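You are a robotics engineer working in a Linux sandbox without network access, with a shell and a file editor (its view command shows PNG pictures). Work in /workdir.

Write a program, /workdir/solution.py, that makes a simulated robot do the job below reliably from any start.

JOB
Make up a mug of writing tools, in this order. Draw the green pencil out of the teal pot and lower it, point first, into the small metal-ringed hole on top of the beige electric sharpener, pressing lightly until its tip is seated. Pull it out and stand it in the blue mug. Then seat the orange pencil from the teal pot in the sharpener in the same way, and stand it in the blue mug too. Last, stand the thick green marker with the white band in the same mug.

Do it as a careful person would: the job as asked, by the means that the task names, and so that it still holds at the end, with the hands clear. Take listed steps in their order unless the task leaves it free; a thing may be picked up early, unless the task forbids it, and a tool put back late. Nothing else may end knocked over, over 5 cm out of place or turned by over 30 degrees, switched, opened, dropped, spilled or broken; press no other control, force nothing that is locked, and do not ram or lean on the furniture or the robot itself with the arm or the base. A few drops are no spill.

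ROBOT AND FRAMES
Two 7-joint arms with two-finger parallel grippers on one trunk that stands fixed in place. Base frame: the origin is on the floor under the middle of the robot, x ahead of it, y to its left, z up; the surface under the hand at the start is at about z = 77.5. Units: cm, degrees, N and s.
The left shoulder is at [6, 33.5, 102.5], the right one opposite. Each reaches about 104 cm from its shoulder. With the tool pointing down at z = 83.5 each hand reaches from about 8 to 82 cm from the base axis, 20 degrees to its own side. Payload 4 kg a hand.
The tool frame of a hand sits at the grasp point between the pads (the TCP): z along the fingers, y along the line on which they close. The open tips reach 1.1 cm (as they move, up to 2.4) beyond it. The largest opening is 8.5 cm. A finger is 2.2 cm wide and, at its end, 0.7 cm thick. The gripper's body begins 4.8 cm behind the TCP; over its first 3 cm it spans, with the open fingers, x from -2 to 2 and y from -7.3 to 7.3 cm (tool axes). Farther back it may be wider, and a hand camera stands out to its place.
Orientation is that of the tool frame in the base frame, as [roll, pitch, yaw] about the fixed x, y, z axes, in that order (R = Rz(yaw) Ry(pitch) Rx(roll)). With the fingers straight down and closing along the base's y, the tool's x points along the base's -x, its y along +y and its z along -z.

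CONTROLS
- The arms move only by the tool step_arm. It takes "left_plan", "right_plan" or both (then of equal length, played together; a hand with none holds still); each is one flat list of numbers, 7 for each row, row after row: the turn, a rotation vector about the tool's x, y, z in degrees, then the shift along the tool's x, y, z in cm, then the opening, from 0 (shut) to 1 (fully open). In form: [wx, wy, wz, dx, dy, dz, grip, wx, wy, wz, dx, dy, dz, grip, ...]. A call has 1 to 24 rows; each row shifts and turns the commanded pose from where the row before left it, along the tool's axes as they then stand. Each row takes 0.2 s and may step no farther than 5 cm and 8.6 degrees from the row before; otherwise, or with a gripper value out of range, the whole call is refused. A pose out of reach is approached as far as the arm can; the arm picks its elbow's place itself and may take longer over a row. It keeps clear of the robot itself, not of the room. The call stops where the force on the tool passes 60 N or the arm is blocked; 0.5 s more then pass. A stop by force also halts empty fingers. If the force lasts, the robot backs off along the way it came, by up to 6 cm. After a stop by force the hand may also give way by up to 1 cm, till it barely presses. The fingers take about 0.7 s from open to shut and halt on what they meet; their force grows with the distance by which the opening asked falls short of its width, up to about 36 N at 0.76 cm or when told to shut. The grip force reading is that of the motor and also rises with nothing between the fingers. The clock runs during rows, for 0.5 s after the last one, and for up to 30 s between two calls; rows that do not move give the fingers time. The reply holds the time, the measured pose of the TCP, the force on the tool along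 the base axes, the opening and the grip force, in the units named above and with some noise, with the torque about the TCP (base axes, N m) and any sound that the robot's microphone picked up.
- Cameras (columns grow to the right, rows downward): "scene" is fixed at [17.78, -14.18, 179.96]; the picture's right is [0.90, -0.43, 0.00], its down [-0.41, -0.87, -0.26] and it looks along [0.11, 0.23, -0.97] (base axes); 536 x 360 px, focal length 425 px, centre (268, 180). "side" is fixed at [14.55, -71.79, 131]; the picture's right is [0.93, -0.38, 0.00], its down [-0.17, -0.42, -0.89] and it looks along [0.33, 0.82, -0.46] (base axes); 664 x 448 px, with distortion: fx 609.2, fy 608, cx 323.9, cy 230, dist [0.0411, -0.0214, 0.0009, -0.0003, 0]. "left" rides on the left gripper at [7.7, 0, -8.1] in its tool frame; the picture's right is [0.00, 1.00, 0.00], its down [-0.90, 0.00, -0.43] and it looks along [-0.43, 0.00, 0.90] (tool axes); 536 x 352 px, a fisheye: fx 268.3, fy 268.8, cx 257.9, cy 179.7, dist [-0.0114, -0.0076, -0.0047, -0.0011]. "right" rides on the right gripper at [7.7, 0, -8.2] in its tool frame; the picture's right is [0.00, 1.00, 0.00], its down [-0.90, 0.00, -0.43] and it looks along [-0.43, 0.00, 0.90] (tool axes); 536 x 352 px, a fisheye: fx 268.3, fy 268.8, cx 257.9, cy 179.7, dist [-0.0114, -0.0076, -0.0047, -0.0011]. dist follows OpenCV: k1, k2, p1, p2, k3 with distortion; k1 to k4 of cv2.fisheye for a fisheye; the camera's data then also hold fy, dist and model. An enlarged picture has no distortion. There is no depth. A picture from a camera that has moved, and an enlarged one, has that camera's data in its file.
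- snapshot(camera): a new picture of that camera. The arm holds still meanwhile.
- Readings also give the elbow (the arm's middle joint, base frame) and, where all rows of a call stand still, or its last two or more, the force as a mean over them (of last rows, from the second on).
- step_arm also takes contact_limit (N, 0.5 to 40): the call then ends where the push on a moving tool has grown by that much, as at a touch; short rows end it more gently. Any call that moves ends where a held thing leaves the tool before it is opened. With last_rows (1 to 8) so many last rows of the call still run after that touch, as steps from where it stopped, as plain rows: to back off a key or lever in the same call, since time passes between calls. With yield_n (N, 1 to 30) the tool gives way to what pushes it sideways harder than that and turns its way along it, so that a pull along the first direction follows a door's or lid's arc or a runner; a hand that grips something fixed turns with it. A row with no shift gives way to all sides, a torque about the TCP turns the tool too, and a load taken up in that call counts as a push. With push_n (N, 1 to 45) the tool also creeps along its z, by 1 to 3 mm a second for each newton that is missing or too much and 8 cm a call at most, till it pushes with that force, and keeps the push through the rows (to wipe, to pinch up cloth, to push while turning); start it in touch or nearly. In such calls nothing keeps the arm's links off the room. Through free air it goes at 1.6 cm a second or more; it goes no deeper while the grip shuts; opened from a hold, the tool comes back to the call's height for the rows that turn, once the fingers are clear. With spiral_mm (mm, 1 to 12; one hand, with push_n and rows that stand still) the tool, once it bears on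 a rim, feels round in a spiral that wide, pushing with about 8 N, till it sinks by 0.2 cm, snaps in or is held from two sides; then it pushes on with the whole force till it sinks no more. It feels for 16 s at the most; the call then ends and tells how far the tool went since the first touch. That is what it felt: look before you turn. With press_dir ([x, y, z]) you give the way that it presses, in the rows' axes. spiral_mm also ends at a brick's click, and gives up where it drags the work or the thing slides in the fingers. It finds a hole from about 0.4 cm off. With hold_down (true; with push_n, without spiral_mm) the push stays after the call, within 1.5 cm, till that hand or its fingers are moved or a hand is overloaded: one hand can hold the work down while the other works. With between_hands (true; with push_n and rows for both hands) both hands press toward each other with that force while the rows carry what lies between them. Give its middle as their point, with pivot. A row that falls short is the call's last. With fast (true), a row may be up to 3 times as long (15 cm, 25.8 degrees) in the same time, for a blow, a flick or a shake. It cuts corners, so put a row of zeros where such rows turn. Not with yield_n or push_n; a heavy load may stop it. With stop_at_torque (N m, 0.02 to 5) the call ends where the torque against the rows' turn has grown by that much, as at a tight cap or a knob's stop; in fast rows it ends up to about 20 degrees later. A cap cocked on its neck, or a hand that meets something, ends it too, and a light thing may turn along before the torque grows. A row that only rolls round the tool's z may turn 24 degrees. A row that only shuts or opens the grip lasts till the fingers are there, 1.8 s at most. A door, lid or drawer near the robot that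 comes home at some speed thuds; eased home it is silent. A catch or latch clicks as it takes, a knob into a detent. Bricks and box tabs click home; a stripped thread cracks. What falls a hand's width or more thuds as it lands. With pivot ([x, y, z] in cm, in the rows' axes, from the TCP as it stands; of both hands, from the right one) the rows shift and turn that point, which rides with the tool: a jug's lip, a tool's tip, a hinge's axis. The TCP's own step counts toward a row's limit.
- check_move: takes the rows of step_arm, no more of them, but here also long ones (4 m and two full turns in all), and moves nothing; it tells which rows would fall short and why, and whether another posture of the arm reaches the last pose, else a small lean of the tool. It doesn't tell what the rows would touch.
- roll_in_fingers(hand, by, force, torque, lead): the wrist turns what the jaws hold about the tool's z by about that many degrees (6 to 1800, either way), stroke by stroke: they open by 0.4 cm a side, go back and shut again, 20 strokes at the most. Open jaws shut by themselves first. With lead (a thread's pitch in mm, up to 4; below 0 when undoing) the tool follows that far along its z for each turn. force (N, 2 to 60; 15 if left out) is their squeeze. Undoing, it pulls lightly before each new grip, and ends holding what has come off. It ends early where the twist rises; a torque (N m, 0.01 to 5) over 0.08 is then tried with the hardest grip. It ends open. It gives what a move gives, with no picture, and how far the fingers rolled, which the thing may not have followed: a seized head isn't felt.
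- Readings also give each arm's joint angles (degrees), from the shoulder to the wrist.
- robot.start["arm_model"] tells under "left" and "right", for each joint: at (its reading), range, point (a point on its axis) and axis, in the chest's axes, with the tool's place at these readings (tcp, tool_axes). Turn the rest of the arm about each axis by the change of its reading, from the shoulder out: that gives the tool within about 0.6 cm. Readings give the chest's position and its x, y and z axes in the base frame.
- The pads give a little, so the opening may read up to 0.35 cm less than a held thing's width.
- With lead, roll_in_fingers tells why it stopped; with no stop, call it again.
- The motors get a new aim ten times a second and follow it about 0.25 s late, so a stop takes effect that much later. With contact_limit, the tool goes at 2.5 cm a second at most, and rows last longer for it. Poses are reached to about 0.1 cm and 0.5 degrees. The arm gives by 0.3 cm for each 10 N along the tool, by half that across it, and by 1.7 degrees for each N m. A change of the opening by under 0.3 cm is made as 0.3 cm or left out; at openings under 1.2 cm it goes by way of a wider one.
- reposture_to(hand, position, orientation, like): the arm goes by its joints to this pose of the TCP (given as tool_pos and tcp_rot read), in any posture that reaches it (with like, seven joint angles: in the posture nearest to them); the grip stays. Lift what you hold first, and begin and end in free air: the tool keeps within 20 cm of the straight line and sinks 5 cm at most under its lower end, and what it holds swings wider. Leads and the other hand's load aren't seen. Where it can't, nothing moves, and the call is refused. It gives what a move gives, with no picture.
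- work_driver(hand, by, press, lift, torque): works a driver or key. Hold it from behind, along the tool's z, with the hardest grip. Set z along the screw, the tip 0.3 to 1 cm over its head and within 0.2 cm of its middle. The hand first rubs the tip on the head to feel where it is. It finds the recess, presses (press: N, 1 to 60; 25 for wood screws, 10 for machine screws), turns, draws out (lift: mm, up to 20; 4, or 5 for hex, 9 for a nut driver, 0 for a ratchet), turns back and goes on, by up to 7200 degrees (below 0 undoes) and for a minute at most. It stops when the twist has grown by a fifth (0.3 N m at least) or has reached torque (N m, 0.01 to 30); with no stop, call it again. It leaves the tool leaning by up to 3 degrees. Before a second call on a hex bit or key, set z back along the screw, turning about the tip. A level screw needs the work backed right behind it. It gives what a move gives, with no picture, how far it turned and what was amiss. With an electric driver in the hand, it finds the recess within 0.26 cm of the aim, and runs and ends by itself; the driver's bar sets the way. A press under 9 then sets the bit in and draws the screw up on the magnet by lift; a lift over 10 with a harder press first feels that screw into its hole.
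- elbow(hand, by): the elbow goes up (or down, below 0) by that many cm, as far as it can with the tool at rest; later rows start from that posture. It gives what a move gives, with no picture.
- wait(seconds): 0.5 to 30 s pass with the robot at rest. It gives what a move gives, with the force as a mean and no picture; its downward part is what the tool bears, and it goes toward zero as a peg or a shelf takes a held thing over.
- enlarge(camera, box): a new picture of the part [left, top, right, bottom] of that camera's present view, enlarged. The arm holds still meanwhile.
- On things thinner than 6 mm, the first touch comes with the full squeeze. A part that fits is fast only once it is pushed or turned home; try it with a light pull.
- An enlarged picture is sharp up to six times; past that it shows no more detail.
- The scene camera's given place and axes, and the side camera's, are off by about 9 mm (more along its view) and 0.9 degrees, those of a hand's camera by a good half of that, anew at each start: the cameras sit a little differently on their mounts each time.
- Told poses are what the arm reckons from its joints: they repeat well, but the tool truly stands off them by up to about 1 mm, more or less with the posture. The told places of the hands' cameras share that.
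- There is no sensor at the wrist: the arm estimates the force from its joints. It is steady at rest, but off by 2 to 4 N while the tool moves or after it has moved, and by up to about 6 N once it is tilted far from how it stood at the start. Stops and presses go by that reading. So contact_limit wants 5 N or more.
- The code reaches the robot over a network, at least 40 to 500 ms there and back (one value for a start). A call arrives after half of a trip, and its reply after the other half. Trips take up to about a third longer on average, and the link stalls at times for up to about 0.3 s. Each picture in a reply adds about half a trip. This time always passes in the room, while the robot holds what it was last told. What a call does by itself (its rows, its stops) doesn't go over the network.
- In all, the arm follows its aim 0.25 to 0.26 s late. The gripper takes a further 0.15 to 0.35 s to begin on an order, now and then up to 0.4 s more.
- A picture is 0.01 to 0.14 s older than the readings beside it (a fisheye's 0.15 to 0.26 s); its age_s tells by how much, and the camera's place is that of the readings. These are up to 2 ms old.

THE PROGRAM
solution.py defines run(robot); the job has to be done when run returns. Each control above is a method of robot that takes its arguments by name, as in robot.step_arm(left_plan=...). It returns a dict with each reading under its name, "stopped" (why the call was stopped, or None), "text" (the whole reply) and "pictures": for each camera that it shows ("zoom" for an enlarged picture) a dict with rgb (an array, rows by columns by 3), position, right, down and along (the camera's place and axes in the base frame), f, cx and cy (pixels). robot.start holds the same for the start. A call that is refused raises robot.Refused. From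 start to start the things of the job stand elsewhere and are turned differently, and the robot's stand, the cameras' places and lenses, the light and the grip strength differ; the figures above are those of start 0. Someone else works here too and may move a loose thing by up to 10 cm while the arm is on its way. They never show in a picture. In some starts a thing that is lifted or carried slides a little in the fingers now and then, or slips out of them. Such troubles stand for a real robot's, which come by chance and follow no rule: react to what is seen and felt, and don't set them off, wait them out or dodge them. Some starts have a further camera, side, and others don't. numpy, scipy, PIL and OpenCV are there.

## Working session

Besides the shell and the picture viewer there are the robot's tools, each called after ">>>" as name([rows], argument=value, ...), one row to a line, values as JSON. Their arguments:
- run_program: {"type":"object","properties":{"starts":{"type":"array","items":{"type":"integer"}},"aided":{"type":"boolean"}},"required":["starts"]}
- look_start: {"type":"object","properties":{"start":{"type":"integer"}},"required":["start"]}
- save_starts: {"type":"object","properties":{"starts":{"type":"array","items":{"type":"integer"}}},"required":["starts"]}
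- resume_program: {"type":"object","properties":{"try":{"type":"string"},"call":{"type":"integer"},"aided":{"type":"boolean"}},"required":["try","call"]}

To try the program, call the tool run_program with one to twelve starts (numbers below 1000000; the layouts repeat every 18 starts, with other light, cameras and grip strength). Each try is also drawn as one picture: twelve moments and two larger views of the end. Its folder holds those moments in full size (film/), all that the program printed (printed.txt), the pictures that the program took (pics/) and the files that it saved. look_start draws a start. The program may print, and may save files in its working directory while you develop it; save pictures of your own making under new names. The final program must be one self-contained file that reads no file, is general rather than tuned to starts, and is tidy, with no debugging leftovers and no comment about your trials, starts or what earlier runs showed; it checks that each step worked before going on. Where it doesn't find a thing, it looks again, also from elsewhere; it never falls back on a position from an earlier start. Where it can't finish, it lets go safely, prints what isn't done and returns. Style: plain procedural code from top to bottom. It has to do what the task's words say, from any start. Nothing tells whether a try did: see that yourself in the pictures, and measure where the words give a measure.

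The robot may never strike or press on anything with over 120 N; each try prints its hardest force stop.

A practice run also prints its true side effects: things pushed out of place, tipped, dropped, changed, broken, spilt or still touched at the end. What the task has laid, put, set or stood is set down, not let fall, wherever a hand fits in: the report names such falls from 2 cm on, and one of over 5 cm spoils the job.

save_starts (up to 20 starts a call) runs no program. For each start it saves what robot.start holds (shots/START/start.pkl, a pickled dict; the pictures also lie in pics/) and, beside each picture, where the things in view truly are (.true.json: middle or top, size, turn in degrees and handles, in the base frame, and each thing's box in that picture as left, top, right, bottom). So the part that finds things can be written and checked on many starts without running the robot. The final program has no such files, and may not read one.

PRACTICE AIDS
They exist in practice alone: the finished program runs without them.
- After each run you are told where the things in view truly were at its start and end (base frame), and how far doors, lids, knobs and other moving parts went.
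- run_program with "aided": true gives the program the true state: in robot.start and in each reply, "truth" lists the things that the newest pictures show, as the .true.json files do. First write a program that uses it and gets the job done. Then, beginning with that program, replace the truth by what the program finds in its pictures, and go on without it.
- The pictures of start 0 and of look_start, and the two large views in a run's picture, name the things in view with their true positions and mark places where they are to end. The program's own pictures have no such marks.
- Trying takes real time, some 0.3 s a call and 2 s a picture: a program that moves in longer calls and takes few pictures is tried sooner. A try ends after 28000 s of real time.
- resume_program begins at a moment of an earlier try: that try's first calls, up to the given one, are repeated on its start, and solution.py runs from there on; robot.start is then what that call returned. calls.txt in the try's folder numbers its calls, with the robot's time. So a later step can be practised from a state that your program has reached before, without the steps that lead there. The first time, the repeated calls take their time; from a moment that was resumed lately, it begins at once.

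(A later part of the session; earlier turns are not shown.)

```bash
cd /workdir; cat > tools_truth.py <<'E'
import json,glob,pickle,sys
def truth(s):
    out=[];seen=set()
    for f in sorted(glob.glob(f'shots/{s}/pics/*.true.json')):
        for t in json.load(open(f))['things']:
            k=(t['name'],tuple(t.get('centre',t.get('top',[]))))
            if k in seen: continue
            seen.add(k); out.append(t)
    return out
if __name__=='__main__':
  for s in sys.argv[1:]:
    d=pickle.load(open(f'shots/{s}/start.pkl','rb'))
    print('==',s,d['left_tool_pos'],d['right_tool_pos'],d['chest position'],list(d['pictures']), d['pictures']['scene']['position'], d['left_tcp_rot'])
    for t in sorted(truth(s),key=lambda t:t['name']):
        if any(w in t['name'] for w in('pencil','mug','marker')):
            print('   ',{k:v for k,v in t.items() if k not in('box',)})
E
python3 tools_truth.py $(seq 0 17) | sed "s/'//g"| cut -c1-170
```

```text
== 0 [43.29, 15.68, 111.79] [42.74, -16.99, 113.73] [0.02, -0.02, 102.47] [scene, right, left, side] [ 17.78 -14.18 179.96] [-180.0, 0.0, 180.0]
    {name: marker, centre: [39.0, -15.5, 78.2], size: [1.6, 1.4, 13.0], yaw: 180.0, tilt: 90, foot_top_z: [77.2, 79.2]}
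    {name: mug, centre: [30.1, 31.4, 82.2], size: [11.6, 7.8, 9.5], yaw: -10.0, tilt: 0, foot_top_z: [77.5, 87.0], handles: [[35.3, 30.4, 83.0]]}
    {name: mug blue, top: [28.3, 31.7, 78.2], size: [5.1, 5.1], yaw: -10.0}
    {name: pencil, centre: [43.7, -7.0, 86.7], size: [0.8, 0.7, 17.6], yaw: -36.0, tilt: 10, foot_top_z: [78.0, 95.5]}
    {name: pencil, centre: [43.7, -3.0, 86.7], size: [0.8, 0.7, 17.6], yaw: 36.0, tilt: 10, foot_top_z: [78.0, 95.5]}
    {name: pencil, centre: [40.0, -8.2, 86.7], size: [0.8, 0.7, 17.6], yaw: -108.0, tilt: 10, foot_top_z: [78.0, 95.5]}
    {name: pencil, centre: [37.6, -5.0, 86.7], size: [0.8, 0.7, 17.6], yaw: 180.0, tilt: 10, foot_top_z: [78.0, 95.5]}
    {name: pencil, centre: [40.0, -1.8, 86.7], size: [0.8, 0.7, 17.6], yaw: 108.0, tilt: 10, foot_top_z: [78.0, 95.5]}
    {name: pencil sharpener hole, top: [75.0, -3.0, 82.5], size: [1.1, 1.1], yaw: -90.0}
    {name: teal pencil pot, centre: [41.0, -5.0, 82.5], size: [8.4, 8.0, 10.0], yaw: 180.0, tilt: 0, foot_top_z: [77.5, 87.5]}
== 1 [43.6, 14.46, 105.99] [49.86, -21.63, 106.12] [0.0, -0.0, 102.48] [scene, right, left, side] [ 68.68  -9.73 173.11] [179.9, -0.1, -179.9]
    {name: marker, centre: [34.0, -15.5, 78.2], size: [1.6, 1.4, 13.0], yaw: 180.0, tilt: 90, foot_top_z: [77.2, 79.2]}
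    {name: mug, centre: [24.1, 14.0, 82.2], size: [11.6, 7.8, 9.5], yaw: 75.0, tilt: 0, foot_top_z: [77.5, 87.0], handles: [[25.4, 19.2, 83.0]]}
    {name: mug blue, top: [23.6, 12.3, 78.2], size: [5.1, 5.1], yaw: 75.0}
    {name: pencil, centre: [38.7, -7.0, 86.7], size: [0.8, 0.7, 17.6], yaw: -36.0, tilt: 10, foot_top_z: [78.0, 95.5]}
    {name: pencil, centre: [38.7, -3.0, 86.7], size: [0.8, 0.7, 17.6], yaw: 36.0, tilt: 10, foot_top_z: [78.0, 95.5]}
    {name: pencil, centre: [35.0, -1.8, 86.7], size: [0.8, 0.7, 17.6], yaw: 108.0, tilt: 10, foot_top_z: [78.0, 95.5]}
    {name: pencil, centre: [35.0, -8.2, 86.7], size: [0.8, 0.7, 17.6], yaw: -108.0, tilt: 10, foot_top_z: [78.0, 95.5]}
    {name: pencil, centre: [32.6, -5.0, 86.7], size: [0.8, 0.7, 17.6], yaw: 180.0, tilt: 10, foot_top_z: [78.0, 95.5]}
    {name: pencil sharpener hole, top: [70.0, -3.0, 82.5], size: [1.1, 1.1], yaw: -90.0}
    {name: teal pencil pot, centre: [36.0, -5.0, 82.5], size: [8.4, 8.0, 10.0], yaw: 180.0, tilt: 0, foot_top_z: [77.5, 87.5]}
== 2 [45.52, 6.98, 103.96] [39.79, -23.01, 113.23] [0.0, 0.01, 102.48] [scene, right, left, side] [ 19.08  -5.93 179.63] [-179.9, 0.0, -179.9]
    {name: marker, centre: [34.0, -20.5, 78.2], size: [1.6, 1.4, 13.0], yaw: 180.0, tilt: 90, foot_top_z: [77.2, 79.2]}
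    {name: mug, centre: [29.7, 16.2, 82.2], size: [11.6, 7.8, 9.5], yaw: 36.0, tilt: 0, foot_top_z: [77.5, 87.0], handles: [[34.0, 19.4, 83.0]]}
    {name: mug blue, top: [28.2, 15.2, 78.2], size: [5.1, 5.1], yaw: 36.0}
    {name: pencil, centre: [38.7, -12.0, 86.7], size: [0.8, 0.7, 17.6], yaw: -36.0, tilt: 10, foot_top_z: [78.0, 95.5]}
    {name: pencil, centre: [38.7, -8.0, 86.7], size: [0.8, 0.7, 17.6], yaw: 36.0, tilt: 10, foot_top_z: [78.0, 95.5]}
    {name: pencil, centre: [35.0, -6.8, 86.7], size: [0.8, 0.7, 17.6], yaw: 108.0, tilt: 10, foot_top_z: [78.0, 95.5]}
    {name: pencil, centre: [32.6, -10.0, 86.7], size: [0.8, 0.7, 17.6], yaw: 180.0, tilt: 10, foot_top_z: [78.0, 95.5]}
    {name: pencil, centre: [34.9, -13.2, 86.7], size: [0.8, 0.7, 17.6], yaw: -108.0, tilt: 10, foot_top_z: [78.0, 95.5]}
    {name: teal pencil pot, centre: [36.0, -10.0, 82.5], size: [8.4, 8.0, 10.0], yaw: 180.0, tilt: 0, foot_top_z: [77.5, 87.5]}
== 3 [43.34, 15.37, 107.32] [47.29, -26.9, 107.38] [0.01, -0.01, 102.47] [scene, right, left, side] [ 14.53   3.55 178.12] [180.0, 0.0, -180.0]
    {name: marker, centre: [34.0, -15.5, 78.2], size: [1.6, 1.4, 13.0], yaw: 180.0, tilt: 90, foot_top_z: [77.2, 79.2]}
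    {name: mug, centre: [32.7, 28.1, 82.2], size: [11.6, 7.8, 9.5], yaw: -102.0, tilt: 0, foot_top_z: [77.5, 87.0], handles: [[31.6, 22.9, 83.0]]}
    {name: mug blue, top: [33.1, 29.9, 78.2], size: [5.1, 5.1], yaw: -102.0}
    {name: pencil, centre: [38.7, -7.0, 86.7], size: [0.8, 0.7, 17.6], yaw: -36.0, tilt: 10, foot_top_z: [78.0, 95.5]}
    {name: pencil, centre: [38.7, -3.0, 86.7], size: [0.8, 0.7, 17.6], yaw: 36.0, tilt: 10, foot_top_z: [78.0, 95.5]}
    {name: pencil, centre: [35.0, -1.8, 86.7], size: [0.8, 0.7, 17.6], yaw: 108.0, tilt: 10, foot_top_z: [78.0, 95.5]}
    {name: pencil, centre: [35.0, -8.2, 86.7], size: [0.8, 0.7, 17.6], yaw: -108.0, tilt: 10, foot_top_z: [78.0, 95.5]}
    {name: pencil, centre: [32.6, -5.0, 86.7], size: [0.8, 0.7, 17.6], yaw: 180.0, tilt: 10, foot_top_z: [78.0, 95.5]}
    {name: pencil, centre: [46.8, -43.0, 77.8], size: [0.8, 0.7, 17.6], yaw: 2.0, tilt: 90, foot_top_z: [77.3, 78.4]}
    {name: pencil, centre: [50.2, -43.0, 77.8], size: [0.8, 0.7, 17.6], yaw: 178.0, tilt: 90, foot_top_z: [77.3, 78.4]}
    {name: pencil sharpener hole, top: [70.0, -3.0, 82.5], size: [1.1, 1.1], yaw: -90.0}
    {name: teal pencil pot, centre: [36.0, -5.0, 82.5], size: [8.4, 8.0, 10.0], yaw: 180.0, tilt: 0, foot_top_z: [77.5, 87.5]}
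== 4 [44.46, 12.05, 106.59] [47.75, -26.03, 106.08] [-0.02, 0.01, 102.46] [scene, right, left, side] [ 64.39 -11.74 169.31] [-180.0, 0.0, -179.9]
    {name: marker, centre: [34.0, -15.5, 78.2], size: [1.6, 1.4, 13.0], yaw: 180.0, tilt: 90, foot_top_z: [77.2, 79.2]}
    {name: mug, centre: [35.2, 7.3, 82.2], size: [11.6, 7.8, 9.5], yaw: -167.0, tilt: 0, foot_top_z: [77.5, 87.0], handles: [[29.9, 6.1, 83.0]]}
    {name: mug blue, top: [36.9, 7.7, 78.2], size: [5.1, 5.1], yaw: -167.0}
    {name: pencil, centre: [38.7, -7.0, 86.7], size: [0.8, 0.7, 17.6], yaw: -36.0, tilt: 10, foot_top_z: [78.0, 95.5]}
    {name: pencil, centre: [38.7, -3.0, 86.7], size: [0.8, 0.7, 17.6], yaw: 36.0, tilt: 10, foot_top_z: [78.0, 95.5]}
    {name: pencil, centre: [35.0, -1.8, 86.7], size: [0.8, 0.7, 17.6], yaw: 108.0, tilt: 10, foot_top_z: [78.0, 95.5]}
    {name: pencil, centre: [32.6, -5.0, 86.7], size: [0.8, 0.7, 17.6], yaw: 180.0, tilt: 10, foot_top_z: [78.0, 95.5]}
    {name: pencil, centre: [35.0, -8.2, 86.7], size: [0.8, 0.7, 17.6], yaw: -108.0, tilt: 10, foot_top_z: [78.0, 95.5]}
    {name: pencil, centre: [46.8, -43.0, 77.8], size: [0.8, 0.7, 17.6], yaw: 2.0, tilt: 90, foot_top_z: [77.3, 78.4]}
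    {name: pencil, centre: [50.2, -43.0, 77.8], size: [0.8, 0.7, 17.6], yaw: 178.0, tilt: 90, foot_top_z: [77.3, 78.4]}
    {name: pencil sharpener hole, top: [70.0, -3.0, 82.5], size: [1.1, 1.1], yaw: -90.0}
    {name: teal pencil pot, centre: [36.0, -5.0, 82.5], size: [8.4, 8.0, 10.0], yaw: 180.0, tilt: 0, foot_top_z: [77.5, 87.5]}
== 5 [50.87, 19.11, 104.72] [43.37, -15.28, 112.71] [-0.0, -0.01, 102.47] [scene, right, left, side] [ 50.56  -0.7  173.94] [-179.9, 0.0, -180.0]
    {name: marker, centre: [34.0, -10.5, 78.2], size: [1.6, 1.4, 13.0], yaw: 180.0, tilt: 90, foot_top_z: [77.2, 79.2]}
    {name: mug, centre: [31.0, 13.4, 82.2], size: [11.6, 7.8, 9.5], yaw: 78.0, tilt: 0, foot_top_z: [77.5, 87.0], handles: [[32.1, 18.7, 83.0]]}
    {name: mug blue, top: [30.6, 11.7, 78.2], size: [5.1, 5.1], yaw: 78.0}
    {name: pencil, centre: [38.7, -2.0, 86.7], size: [0.8, 0.7, 17.6], yaw: -36.0, tilt: 10, foot_top_z: [78.0, 95.5]}
    {name: pencil, centre: [38.7, 2.0, 86.7], size: [0.8, 0.7, 17.6], yaw: 36.0, tilt: 10, foot_top_z: [78.0, 95.5]}
    {name: pencil, centre: [35.0, 3.2, 86.7], size: [0.8, 0.7, 17.6], yaw: 108.0, tilt: 10, foot_top_z: [78.0, 95.5]}
    {name: pencil, centre: [35.0, -3.2, 86.7], size: [0.8, 0.7, 17.6], yaw: -108.0, tilt: 10, foot_top_z: [78.0, 95.5]}
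    {name: pencil, centre: [32.6, 0.0, 86.7], size: [0.8, 0.7, 17.6], yaw: 180.0, tilt: 10, foot_top_z: [78.0, 95.5]}
    {name: pencil sharpener, centre: [70.0, 2.0, 82.5], size: [9.0, 9.0, 10.0], yaw: -90.0, tilt: 0, foot_top_z: [77.5, 87.5]}
    {name: pencil sharpener hole, top: [70.0, 2.0, 82.5], size: [1.1, 1.1], yaw: -90.0}
    {name: teal pencil pot, centre: [36.0, 0.0, 82.5], size: [8.4, 8.0, 10.0], yaw: 180.0, tilt: 0, foot_top_z: [77.5, 87.5]}
== 6 [41.74, 19.34, 113.18] [51.34, -17.69, 103.71] [0.02, -0.0, 102.48] [scene, right, left, side] [ 61.1   -2.76 176.89] [-180.0, 0.0, 180.0]
    {name: marker, centre: [34.0, -15.5, 78.2], size: [1.6, 1.4, 13.0], yaw: 180.0, tilt: 90, foot_top_z: [77.2, 79.2]}
    {name: mug blue, top: [37.2, 38.5, 78.2], size: [5.1, 5.1], yaw: -37.0}
    {name: pencil, centre: [38.7, -7.0, 86.7], size: [0.8, 0.7, 17.6], yaw: -36.0, tilt: 10, foot_top_z: [78.0, 95.5]}
    {name: pencil, centre: [38.7, -3.0, 86.7], size: [0.8, 0.7, 17.6], yaw: 36.0, tilt: 10, foot_top_z: [78.0, 95.5]}
    {name: pencil, centre: [35.0, -8.2, 86.7], size: [0.8, 0.7, 17.6], yaw: -108.0, tilt: 10, foot_top_z: [78.0, 95.5]}
    {name: pencil, centre: [32.6, -5.0, 86.7], size: [0.8, 0.7, 17.6], yaw: 180.0, tilt: 10, foot_top_z: [78.0, 95.5]}
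    {name: pencil, centre: [35.0, -1.8, 86.7], size: [0.8, 0.7, 17.6], yaw: 108.0, tilt: 10, foot_top_z: [78.0, 95.5]}
    {name: pencil sharpener, centre: [70.0, -3.0, 82.5], size: [9.0, 9.0, 10.0], yaw: -90.0, tilt: 0, foot_top_z: [77.5, 87.5]}
    {name: pencil sharpener hole, top: [70.0, -3.0, 82.5], size: [1.1, 1.1], yaw: -90.0}
    {name: teal pencil pot, centre: [36.0, -5.0, 82.5], size: [8.4, 8.0, 10.0], yaw: 180.0, tilt: 0, foot_top_z: [77.5, 87.5]}
== 7 [44.73, 10.27, 109.74] [40.77, -21.36, 108.17] [0.01, 0.01, 102.49] [scene, right, left, side] [  9.01  -6.35 175.83] [180.0, 0.0, 179.9]
    {name: marker, centre: [34.0, -20.5, 78.2], size: [1.6, 1.4, 13.0], yaw: 180.0, tilt: 90, foot_top_z: [77.2, 79.2]}
    {name: mug, centre: [29.9, 18.2, 82.2], size: [11.6, 7.8, 9.5], yaw: -132.0, tilt: 0, foot_top_z: [77.5, 87.0], handles: [[26.3, 14.2, 83.0]]}
    {name: mug blue, top: [31.1, 19.5, 78.2], size: [5.1, 5.1], yaw: -132.0}
    {name: pencil, centre: [38.7, -12.0, 86.7], size: [0.8, 0.7, 17.6], yaw: -36.0, tilt: 10, foot_top_z: [78.0, 95.5]}
    {name: pencil, centre: [38.7, -8.0, 86.7], size: [0.8, 0.7, 17.6], yaw: 36.0, tilt: 10, foot_top_z: [78.0, 95.5]}
    {name: pencil, centre: [34.9, -13.2, 86.7], size: [0.8, 0.7, 17.6], yaw: -108.0, tilt: 10, foot_top_z: [78.0, 95.5]}
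    {name: pencil, centre: [32.6, -10.0, 86.7], size: [0.8, 0.7, 17.6], yaw: 180.0, tilt: 10, foot_top_z: [78.0, 95.5]}
    {name: pencil, centre: [35.0, -6.8, 86.7], size: [0.8, 0.7, 17.6], yaw: 108.0, tilt: 10, foot_top_z: [78.0, 95.5]}
    {name: pencil sharpener hole, top: [70.0, -8.0, 82.5], size: [1.1, 1.1], yaw: -90.0}
    {name: teal pencil pot, centre: [36.0, -10.0, 82.5], size: [8.4, 8.0, 10.0], yaw: 180.0, tilt: 0, foot_top_z: [77.5, 87.5]}
== 8 [51.56, 17.21, 103.89] [41.77, -19.22, 110.27] [-0.0, -0.01, 102.47] [scene, right, left, side] [ 48.86  -4.4  179.17] [179.9, 0.1, -180.0]
    {name: marker, centre: [34.0, -15.5, 78.2], size: [1.6, 1.4, 13.0], yaw: 180.0, tilt: 90, foot_top_z: [77.2, 79.2]}
    {name: mug, centre: [29.2, 27.3, 82.2], size: [11.6, 7.8, 9.5], yaw: 154.0, tilt: 0, foot_top_z: [77.5, 87.0], handles: [[24.4, 29.6, 83.0]]}
    {name: mug blue, top: [30.8, 26.5, 78.2], size: [5.1, 5.1], yaw: 154.0}
    {name: pencil, centre: [38.7, -7.0, 86.7], size: [0.8, 0.7, 17.6], yaw: -36.0, tilt: 10, foot_top_z: [78.0, 95.5]}
    {name: pencil, centre: [38.7, -3.0, 86.7], size: [0.8, 0.7, 17.6], yaw: 36.0, tilt: 10, foot_top_z: [78.0, 95.5]}
    {name: pencil, centre: [35.0, -8.2, 86.7], size: [0.8, 0.7, 17.6], yaw: -108.0, tilt: 10, foot_top_z: [78.0, 95.5]}
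    {name: pencil, centre: [32.6, -5.0, 86.7], size: [0.8, 0.7, 17.6], yaw: 180.0, tilt: 10, foot_top_z: [78.0, 95.5]}
    {name: pencil, centre: [35.0, -1.8, 86.7], size: [0.8, 0.7, 17.6], yaw: 108.0, tilt: 10, foot_top_z: [78.0, 95.5]}
    {name: pencil sharpener hole, top: [70.0, -3.0, 82.5], size: [1.1, 1.1], yaw: -90.0}
    {name: teal pencil pot, centre: [36.0, -5.0, 82.5], size: [8.4, 8.0, 10.0], yaw: 180.0, tilt: 0, foot_top_z: [77.5, 87.5]}
== 9 [42.64, 17.01, 112.31] [39.88, -22.83, 113.64] [0.0, -0.0, 102.46] [scene, right, left, side] [ 66.94  -1.66 209.18] [180.0, 0.0, 179.8]
    {name: marker, centre: [34.0, -15.5, 78.2], size: [1.6, 1.4, 13.0], yaw: 180.0, tilt: 90, foot_top_z: [77.2, 79.2]}
    {name: mug, centre: [25.6, 5.6, 82.2], size: [11.6, 7.8, 9.5], yaw: -13.0, tilt: 0, foot_top_z: [77.5, 87.0], handles: [[30.9, 4.4, 83.0]]}
    {name: mug blue, top: [23.9, 6.0, 78.2], size: [5.1, 5.1], yaw: -13.0}
    {name: pencil, centre: [38.7, -7.0, 86.7], size: [0.8, 0.7, 17.6], yaw: -36.0, tilt: 10, foot_top_z: [78.0, 95.5]}
    {name: pencil, centre: [38.7, -3.0, 86.7], size: [0.8, 0.7, 17.6], yaw: 36.0, tilt: 10, foot_top_z: [78.0, 95.5]}
    {name: pencil, centre: [35.0, -8.2, 86.7], size: [0.8, 0.7, 17.6], yaw: -108.0, tilt: 10, foot_top_z: [78.0, 95.5]}
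    {name: pencil, centre: [35.0, -1.8, 86.7], size: [0.8, 0.7, 17.6], yaw: 108.0, tilt: 10, foot_top_z: [78.0, 95.5]}
    {name: pencil, centre: [32.6, -5.0, 86.7], size: [0.8, 0.7, 17.6], yaw: 180.0, tilt: 10, foot_top_z: [78.0, 95.5]}
    {name: pencil sharpener hole, top: [70.0, -3.0, 82.5], size: [1.1, 1.1], yaw: -90.0}
    {name: teal pencil pot, centre: [36.0, -5.0, 82.5], size: [8.4, 8.0, 10.0], yaw: 180.0, tilt: 0, foot_top_z: [77.5, 87.5]}
== 10 [52.01, 26.82, 103.59] [43.1, -16.05, 108.66] [0.0, 0.0, 102.5] [scene, right, left, side] [ 57.6    0.65 215.81] [180.0, -0.1, -179.8]
    {name: marker, centre: [34.0, -15.5, 78.2], size: [1.6, 1.4, 13.0], yaw: 180.0, tilt: 90, foot_top_z: [77.2, 79.2]}
    {name: mug, centre: [32.8, 40.3, 82.2], size: [11.6, 7.8, 9.5], yaw: 54.0, tilt: 0, foot_top_z: [77.5, 87.0], handles: [[36.0, 44.6, 83.0]]}
    {name: mug blue, top: [31.8, 38.8, 78.2], size: [5.1, 5.1], yaw: 54.0}
    {name: pencil, centre: [38.7, -7.0, 86.7], size: [0.8, 0.7, 17.6], yaw: -36.0, tilt: 10, foot_top_z: [78.0, 95.5]}
    {name: pencil, centre: [38.7, -3.0, 86.7], size: [0.8, 0.7, 17.6], yaw: 36.0, tilt: 10, foot_top_z: [78.0, 95.5]}
    {name: pencil, centre: [35.0, -8.2, 86.7], size: [0.8, 0.7, 17.6], yaw: -108.0, tilt: 10, foot_top_z: [78.0, 95.5]}
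    {name: pencil, centre: [32.6, -5.0, 86.7], size: [0.8, 0.7, 17.6], yaw: 180.0, tilt: 10, foot_top_z: [78.0, 95.5]}
    {name: pencil, centre: [35.0, -1.8, 86.7], size: [0.8, 0.7, 17.6], yaw: 108.0, tilt: 10, foot_top_z: [78.0, 95.5]}
    {name: pencil sharpener hole, top: [70.0, -3.0, 82.5], size: [1.1, 1.1], yaw: -90.0}
    {name: teal pencil pot, centre: [36.0, -5.0, 82.5], size: [8.4, 8.0, 10.0], yaw: 180.0, tilt: 0, foot_top_z: [77.5, 87.5]}
== 11 [50.03, 21.19, 104.35] [42.9, -16.49, 108.07] [-0.01, -0.02, 102.48] [scene, right, left, side] [ 67.25  -4.52 175.57] [180.0, 0.0, -180.0]
    {name: marker, centre: [39.0, -15.5, 78.2], size: [1.6, 1.4, 13.0], yaw: 180.0, tilt: 90, foot_top_z: [77.2, 79.2]}
    {name: mug, centre: [36.4, 19.7, 82.2], size: [11.6, 7.8, 9.5], yaw: -1.0, tilt: 0, foot_top_z: [77.5, 87.0], handles: [[41.7, 19.6, 83.0]]}
    {name: mug blue, top: [34.6, 19.7, 78.2], size: [5.1, 5.1], yaw: -1.0}
    {name: pencil, centre: [43.7, -7.0, 86.7], size: [0.8, 0.7, 17.6], yaw: -36.0, tilt: 10, foot_top_z: [78.0, 95.5]}
    {name: pencil, centre: [43.7, -3.0, 86.7], size: [0.8, 0.7, 17.6], yaw: 36.0, tilt: 10, foot_top_z: [78.0, 95.5]}
    {name: pencil, centre: [40.0, -8.2, 86.7], size: [0.8, 0.7, 17.6], yaw: -108.0, tilt: 10, foot_top_z: [78.0, 95.5]}
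    {name: pencil, centre: [37.6, -5.0, 86.7], size: [0.8, 0.7, 17.6], yaw: 180.0, tilt: 10, foot_top_z: [78.0, 95.5]}
    {name: pencil, centre: [40.0, -1.8, 86.7], size: [0.8, 0.7, 17.6], yaw: 108.0, tilt: 10, foot_top_z: [78.0, 95.5]}
    {name: pencil sharpener hole, top: [75.0, -3.0, 82.5], size: [1.1, 1.1], yaw: -90.0}
    {name: teal pencil pot, centre: [41.0, -5.0, 82.5], size: [8.4, 8.0, 10.0], yaw: 180.0, tilt: 0, foot_top_z: [77.5, 87.5]}
== 12 [44.42, 11.92, 107.2] [42.97, -16.25, 110.25] [-0.01, -0.0, 102.5] [scene, right, left, side] [ 53.5   -6.26 179.25] [-180.0, 0.0, 179.9]
    {name: marker, centre: [34.0, -15.5, 78.2], size: [1.6, 1.4, 13.0], yaw: 180.0, tilt: 90, foot_top_z: [77.2, 79.2]}
    {name: mug, centre: [25.9, 21.2, 82.2], size: [11.6, 7.8, 9.5], yaw: -99.0, tilt: 0, foot_top_z: [77.5, 87.0], handles: [[25.1, 15.9, 83.0]]}
    {name: mug blue, top: [26.2, 23.0, 78.2], size: [5.1, 5.1], yaw: -99.0}
    {name: pencil, centre: [38.7, -7.0, 86.7], size: [0.8, 0.7, 17.6], yaw: -36.0, tilt: 10, foot_top_z: [78.0, 95.5]}
    {name: pencil, centre: [38.7, -3.0, 86.7], size: [0.8, 0.7, 17.6], yaw: 36.0, tilt: 10, foot_top_z: [78.0, 95.5]}
    {name: pencil, centre: [35.0, -8.2, 86.7], size: [0.8, 0.7, 17.6], yaw: -108.0, tilt: 10, foot_top_z: [78.0, 95.5]}
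    {name: pencil, centre: [35.0, -1.8, 86.7], size: [0.8, 0.7, 17.6], yaw: 108.0, tilt: 10, foot_top_z: [78.0, 95.5]}
    {name: pencil, centre: [32.6, -5.0, 86.7], size: [0.8, 0.7, 17.6], yaw: 180.0, tilt: 10, foot_top_z: [78.0, 95.5]}
    {name: pencil sharpener hole, top: [70.0, -3.0, 82.5], size: [1.1, 1.1], yaw: -90.0}
    {name: teal pencil pot, centre: [36.0, -5.0, 82.5], size: [8.4, 8.0, 10.0], yaw: 180.0, tilt: 0, foot_top_z: [77.5, 87.5]}
== 13 [40.29, 22.12, 112.69] [45.12, -8.74, 104.62] [-0.01, 0.01, 102.48] [scene, right, left, side] [ 22.4   -4.93 177.46] [-180.0, 0.0, 179.9]
    {name: marker, centre: [34.0, -10.5, 78.2], size: [1.6, 1.4, 13.0], yaw: 180.0, tilt: 90, foot_top_z: [77.2, 79.2]}
    {name: mug, centre: [33.2, 40.9, 82.2], size: [11.6, 7.8, 9.5], yaw: -93.0, tilt: 0, foot_top_z: [77.5, 87.0], handles: [[33.0, 35.5, 83.0]]}
    {name: mug blue, top: [33.3, 42.7, 78.2], size: [5.1, 5.1], yaw: -93.0}
    {name: pencil, centre: [38.7, -2.0, 86.7], size: [0.8, 0.7, 17.6], yaw: -36.0, tilt: 10, foot_top_z: [78.0, 95.5]}
    {name: pencil, centre: [38.7, 2.0, 86.7], size: [0.8, 0.7, 17.6], yaw: 36.0, tilt: 10, foot_top_z: [78.0, 95.5]}
    {name: pencil, centre: [35.0, -3.2, 86.7], size: [0.8, 0.7, 17.6], yaw: -108.0, tilt: 10, foot_top_z: [78.0, 95.5]}
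    {name: pencil, centre: [32.6, 0.0, 86.7], size: [0.8, 0.7, 17.6], yaw: 180.0, tilt: 10, foot_top_z: [78.0, 95.5]}
    {name: pencil, centre: [35.0, 3.2, 86.7], size: [0.8, 0.7, 17.6], yaw: 108.0, tilt: 10, foot_top_z: [78.0, 95.5]}
    {name: pencil sharpener, centre: [70.0, 2.0, 82.5], size: [9.0, 9.0, 10.0], yaw: -90.0, tilt: 0, foot_top_z: [77.5, 87.5]}
    {name: teal pencil pot, centre: [36.0, 0.0, 82.5], size: [8.4, 8.0, 10.0], yaw: 180.0, tilt: 0, foot_top_z: [77.5, 87.5]}
== 14 [43.23, 15.72, 113.05] [49.58, -22.29, 105.62] [0.02, 0.01, 102.48] [scene, right, left, side] [ 53.15   2.16 176.42] [-180.0, 0.0, 179.9]
    {name: marker, centre: [34.0, -10.5, 78.2], size: [1.6, 1.4, 13.0], yaw: 180.0, tilt: 90, foot_top_z: [77.2, 79.2]}
    {name: mug blue, top: [28.2, 14.7, 78.2], size: [5.1, 5.1], yaw: 140.0}
    {name: pencil, centre: [38.7, -2.0, 86.7], size: [0.8, 0.7, 17.6], yaw: -36.0, tilt: 10, foot_top_z: [78.0, 95.5]}
    {name: pencil, centre: [38.7, 2.0, 86.7], size: [0.8, 0.7, 17.6], yaw: 36.0, tilt: 10, foot_top_z: [78.0, 95.5]}
    {name: pencil, centre: [35.0, 3.2, 86.7], size: [0.8, 0.7, 17.6], yaw: 108.0, tilt: 10, foot_top_z: [78.0, 95.5]}
    {name: pencil, centre: [35.0, -3.2, 86.7], size: [0.8, 0.7, 17.6], yaw: -108.0, tilt: 10, foot_top_z: [78.0, 95.5]}
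    {name: pencil, centre: [50.2, -38.0, 77.8], size: [0.8, 0.7, 17.6], yaw: 178.0, tilt: 90, foot_top_z: [77.3, 78.4]}
    {name: pencil, centre: [46.8, -38.0, 77.8], size: [0.8, 0.7, 17.6], yaw: 2.0, tilt: 90, foot_top_z: [77.3, 78.4]}
    {name: pencil, centre: [32.6, 0.0, 86.7], size: [0.8, 0.7, 17.6], yaw: 180.0, tilt: 10, foot_top_z: [78.0, 95.5]}
    {name: pencil sharpener hole, top: [70.0, 2.0, 82.5], size: [1.1, 1.1], yaw: -90.0}
== 15 [42.33, 17.95, 110.58] [48.91, -23.83, 105.38] [-0.0, -0.01, 102.49] [scene, right, left, side] [ 73.79   1.98 168.76] [180.0, 0.0, 179.9]
    {name: marker, centre: [39.0, -15.5, 78.2], size: [1.6, 1.4, 13.0], yaw: 180.0, tilt: 90, foot_top_z: [77.2, 79.2]}
    {name: mug, centre: [40.6, 11.4, 82.2], size: [11.6, 7.8, 9.5], yaw: 53.0, tilt: 0, foot_top_z: [77.5, 87.0], handles: [[43.8, 15.7, 83.0]]}
    {name: mug blue, top: [39.5, 10.0, 78.2], size: [5.1, 5.1], yaw: 53.0}
    {name: pencil, centre: [43.7, -7.0, 86.7], size: [0.8, 0.7, 17.6], yaw: -36.0, tilt: 10, foot_top_z: [78.0, 95.5]}
    {name: pencil, centre: [43.7, -3.0, 86.7], size: [0.8, 0.7, 17.6], yaw: 36.0, tilt: 10, foot_top_z: [78.0, 95.5]}
    {name: pencil, centre: [40.0, -8.2, 86.7], size: [0.8, 0.7, 17.6], yaw: -108.0, tilt: 10, foot_top_z: [78.0, 95.5]}
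    {name: pencil, centre: [37.6, -5.0, 86.7], size: [0.8, 0.7, 17.6], yaw: 180.0, tilt: 10, foot_top_z: [78.0, 95.5]}
    {name: pencil, centre: [40.0, -1.8, 86.7], size: [0.8, 0.7, 17.6], yaw: 108.0, tilt: 10, foot_top_z: [78.0, 95.5]}
    {name: pencil, centre: [51.8, -43.0, 77.8], size: [0.8, 0.7, 17.6], yaw: 2.0, tilt: 90, foot_top_z: [77.3, 78.4]}
    {name: pencil, centre: [55.2, -43.0, 77.8], size: [0.8, 0.7, 17.6], yaw: 178.0, tilt: 90, foot_top_z: [77.3, 78.4]}
    {name: pencil sharpener hole, top: [75.0, -3.0, 82.5], size: [1.1, 1.1], yaw: -90.0}
    {name: teal pencil pot, centre: [41.0, -5.0, 82.5], size: [8.4, 8.0, 10.0], yaw: 180.0, tilt: 0, foot_top_z: [77.5, 87.5]}
== 16 [44.09, 13.12, 111.16] [44.37, -31.35, 105.47] [-0.01, 0.01, 102.48] [scene, right, left, side] [ 42.83 -28.64 217.76] [180.0, 0.0, -180.0]
    {name: marker, centre: [34.0, -20.5, 78.2], size: [1.6, 1.4, 13.0], yaw: 180.0, tilt: 90, foot_top_z: [77.2, 79.2]}
    {name: mug blue, top: [27.4, 27.6, 78.2], size: [5.1, 5.1], yaw: 161.0}
    {name: pencil, centre: [38.7, -12.0, 86.7], size: [0.8, 0.7, 17.6], yaw: -36.0, tilt: 10, foot_top_z: [78.0, 95.5]}
    {name: pencil, centre: [38.7, -8.0, 86.7], size: [0.8, 0.7, 17.6], yaw: 36.0, tilt: 10, foot_top_z: [78.0, 95.5]}
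    {name: pencil, centre: [34.9, -13.2, 86.7], size: [0.8, 0.7, 17.6], yaw: -108.0, tilt: 10, foot_top_z: [78.0, 95.5]}
    {name: pencil, centre: [32.6, -10.0, 86.7], size: [0.8, 0.7, 17.6], yaw: 180.0, tilt: 10, foot_top_z: [78.0, 95.5]}
    {name: pencil, centre: [35.0, -6.8, 86.7], size: [0.8, 0.7, 17.6], yaw: 108.0, tilt: 10, foot_top_z: [78.0, 95.5]}
    {name: pencil, centre: [46.8, -48.0, 77.8], size: [0.8, 0.7, 17.6], yaw: 2.0, tilt: 90, foot_top_z: [77.3, 78.4]}
    {name: pencil, centre: [50.2, -48.0, 77.8], size: [0.8, 0.7, 17.6], yaw: 178.0, tilt: 90, foot_top_z: [77.3, 78.4]}
    {name: pencil sharpener hole, top: [70.0, -8.0, 82.5], size: [1.1, 1.1], yaw: -90.0}
    {name: teal pencil pot, centre: [36.0, -10.0, 82.5], size: [8.4, 8.0, 10.0], yaw: 180.0, tilt: 0, foot_top_z: [77.5, 87.5]}
== 17 [41.92, 18.94, 112.2] [42.39, -17.77, 113.8] [-0.0, -0.01, 102.48] [scene, right, left, side] [ 46.87  -7.59 214.34] [180.0, 0.0, 180.0]
    {name: marker, centre: [34.0, -15.5, 78.2], size: [1.6, 1.4, 13.0], yaw: 180.0, tilt: 90, foot_top_z: [77.2, 79.2]}
    {name: mug, centre: [29.4, 23.2, 82.2], size: [11.6, 7.8, 9.5], yaw: 119.0, tilt: 0, foot_top_z: [77.5, 87.0], handles: [[26.8, 27.9, 83.0]]}
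    {name: mug blue, top: [30.2, 21.6, 78.2], size: [5.1, 5.1], yaw: 119.0}
    {name: pencil, centre: [38.7, -7.0, 86.7], size: [0.8, 0.7, 17.6], yaw: -36.0, tilt: 10, foot_top_z: [78.0, 95.5]}
    {name: pencil, centre: [38.7, -3.0, 86.7], size: [0.8, 0.7, 17.6], yaw: 36.0, tilt: 10, foot_top_z: [78.0, 95.5]}
    {name: pencil, centre: [35.0, -8.2, 86.7], size: [0.8, 0.7, 17.6], yaw: -108.0, tilt: 10, foot_top_z: [78.0, 95.5]}
    {name: pencil, centre: [32.6, -5.0, 86.7], size: [0.8, 0.7, 17.6], yaw: 180.0, tilt: 10, foot_top_z: [78.0, 95.5]}
    {name: pencil, centre: [35.0, -1.8, 86.7], size: [0.8, 0.7, 17.6], yaw: 108.0, tilt: 10, foot_top_z: [78.0, 95.5]}
    {name: pencil sharpener hole, top: [70.0, -3.0, 82.5], size: [1.1, 1.1], yaw: -90.0}
    {name: teal pencil pot, centre: [36.0, -5.0, 82.5], size: [8.4, 8.0, 10.0], yaw: 180.0, tilt: 0, foot_top_z: [77.5, 87.5]}
```

```bash
cd /workdir; mkdir -p v; cat > mont.py <<'E'
import cv2,sys,numpy as np
def mont(files,out,cols=3,scale=1.0,label=True):
    ims=[cv2.imread(f) if isinstance(f,str) else f for f in files]
    h=max(i.shape[0] for i in ims);w=max(i.shape[1] for i in ims)
    rows=(len(ims)+cols-1)//cols
    M=np.zeros((rows*h,cols*w,3),np.uint8)
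    for k,i in enumerate(ims):
        M[(k//cols)*h:(k//cols)*h+i.shape[0],(k%cols)*w:(k%cols)*w+i.shape[1]]=i
        if label and isinstance(files[k],str): cv2.putText(M,files[k][-32:],((k%cols)*w+3,(k//cols)*h+12),0,0.45,(0,255,255),1)
    if scale!=1: M=cv2.resize(M,None,fx=scale,fy=scale,interpolation=cv2.INTER_CUBIC if scale>1 else cv2.INTER_AREA)
    cv2.imwrite(out,M)
if __name__=='__main__':
    mont(sys.argv[4:],sys.argv[1],int(sys.argv[2]),float(sys.argv[3]))
E
python3 mont.py v/a.png 3 1 shots/{0,1,2,3,4,5,6,7,8}/pics/000_scene.png; python3 mont.py v/b.png 3 1 shots/{0,1,2,3,4,5,6,7,8}/pics/000_right.png;  python3 mont.py v/c.png 2 1.3 shots/{0,1,5,13}/pics/000_side.png
```

```text
(no output)
```

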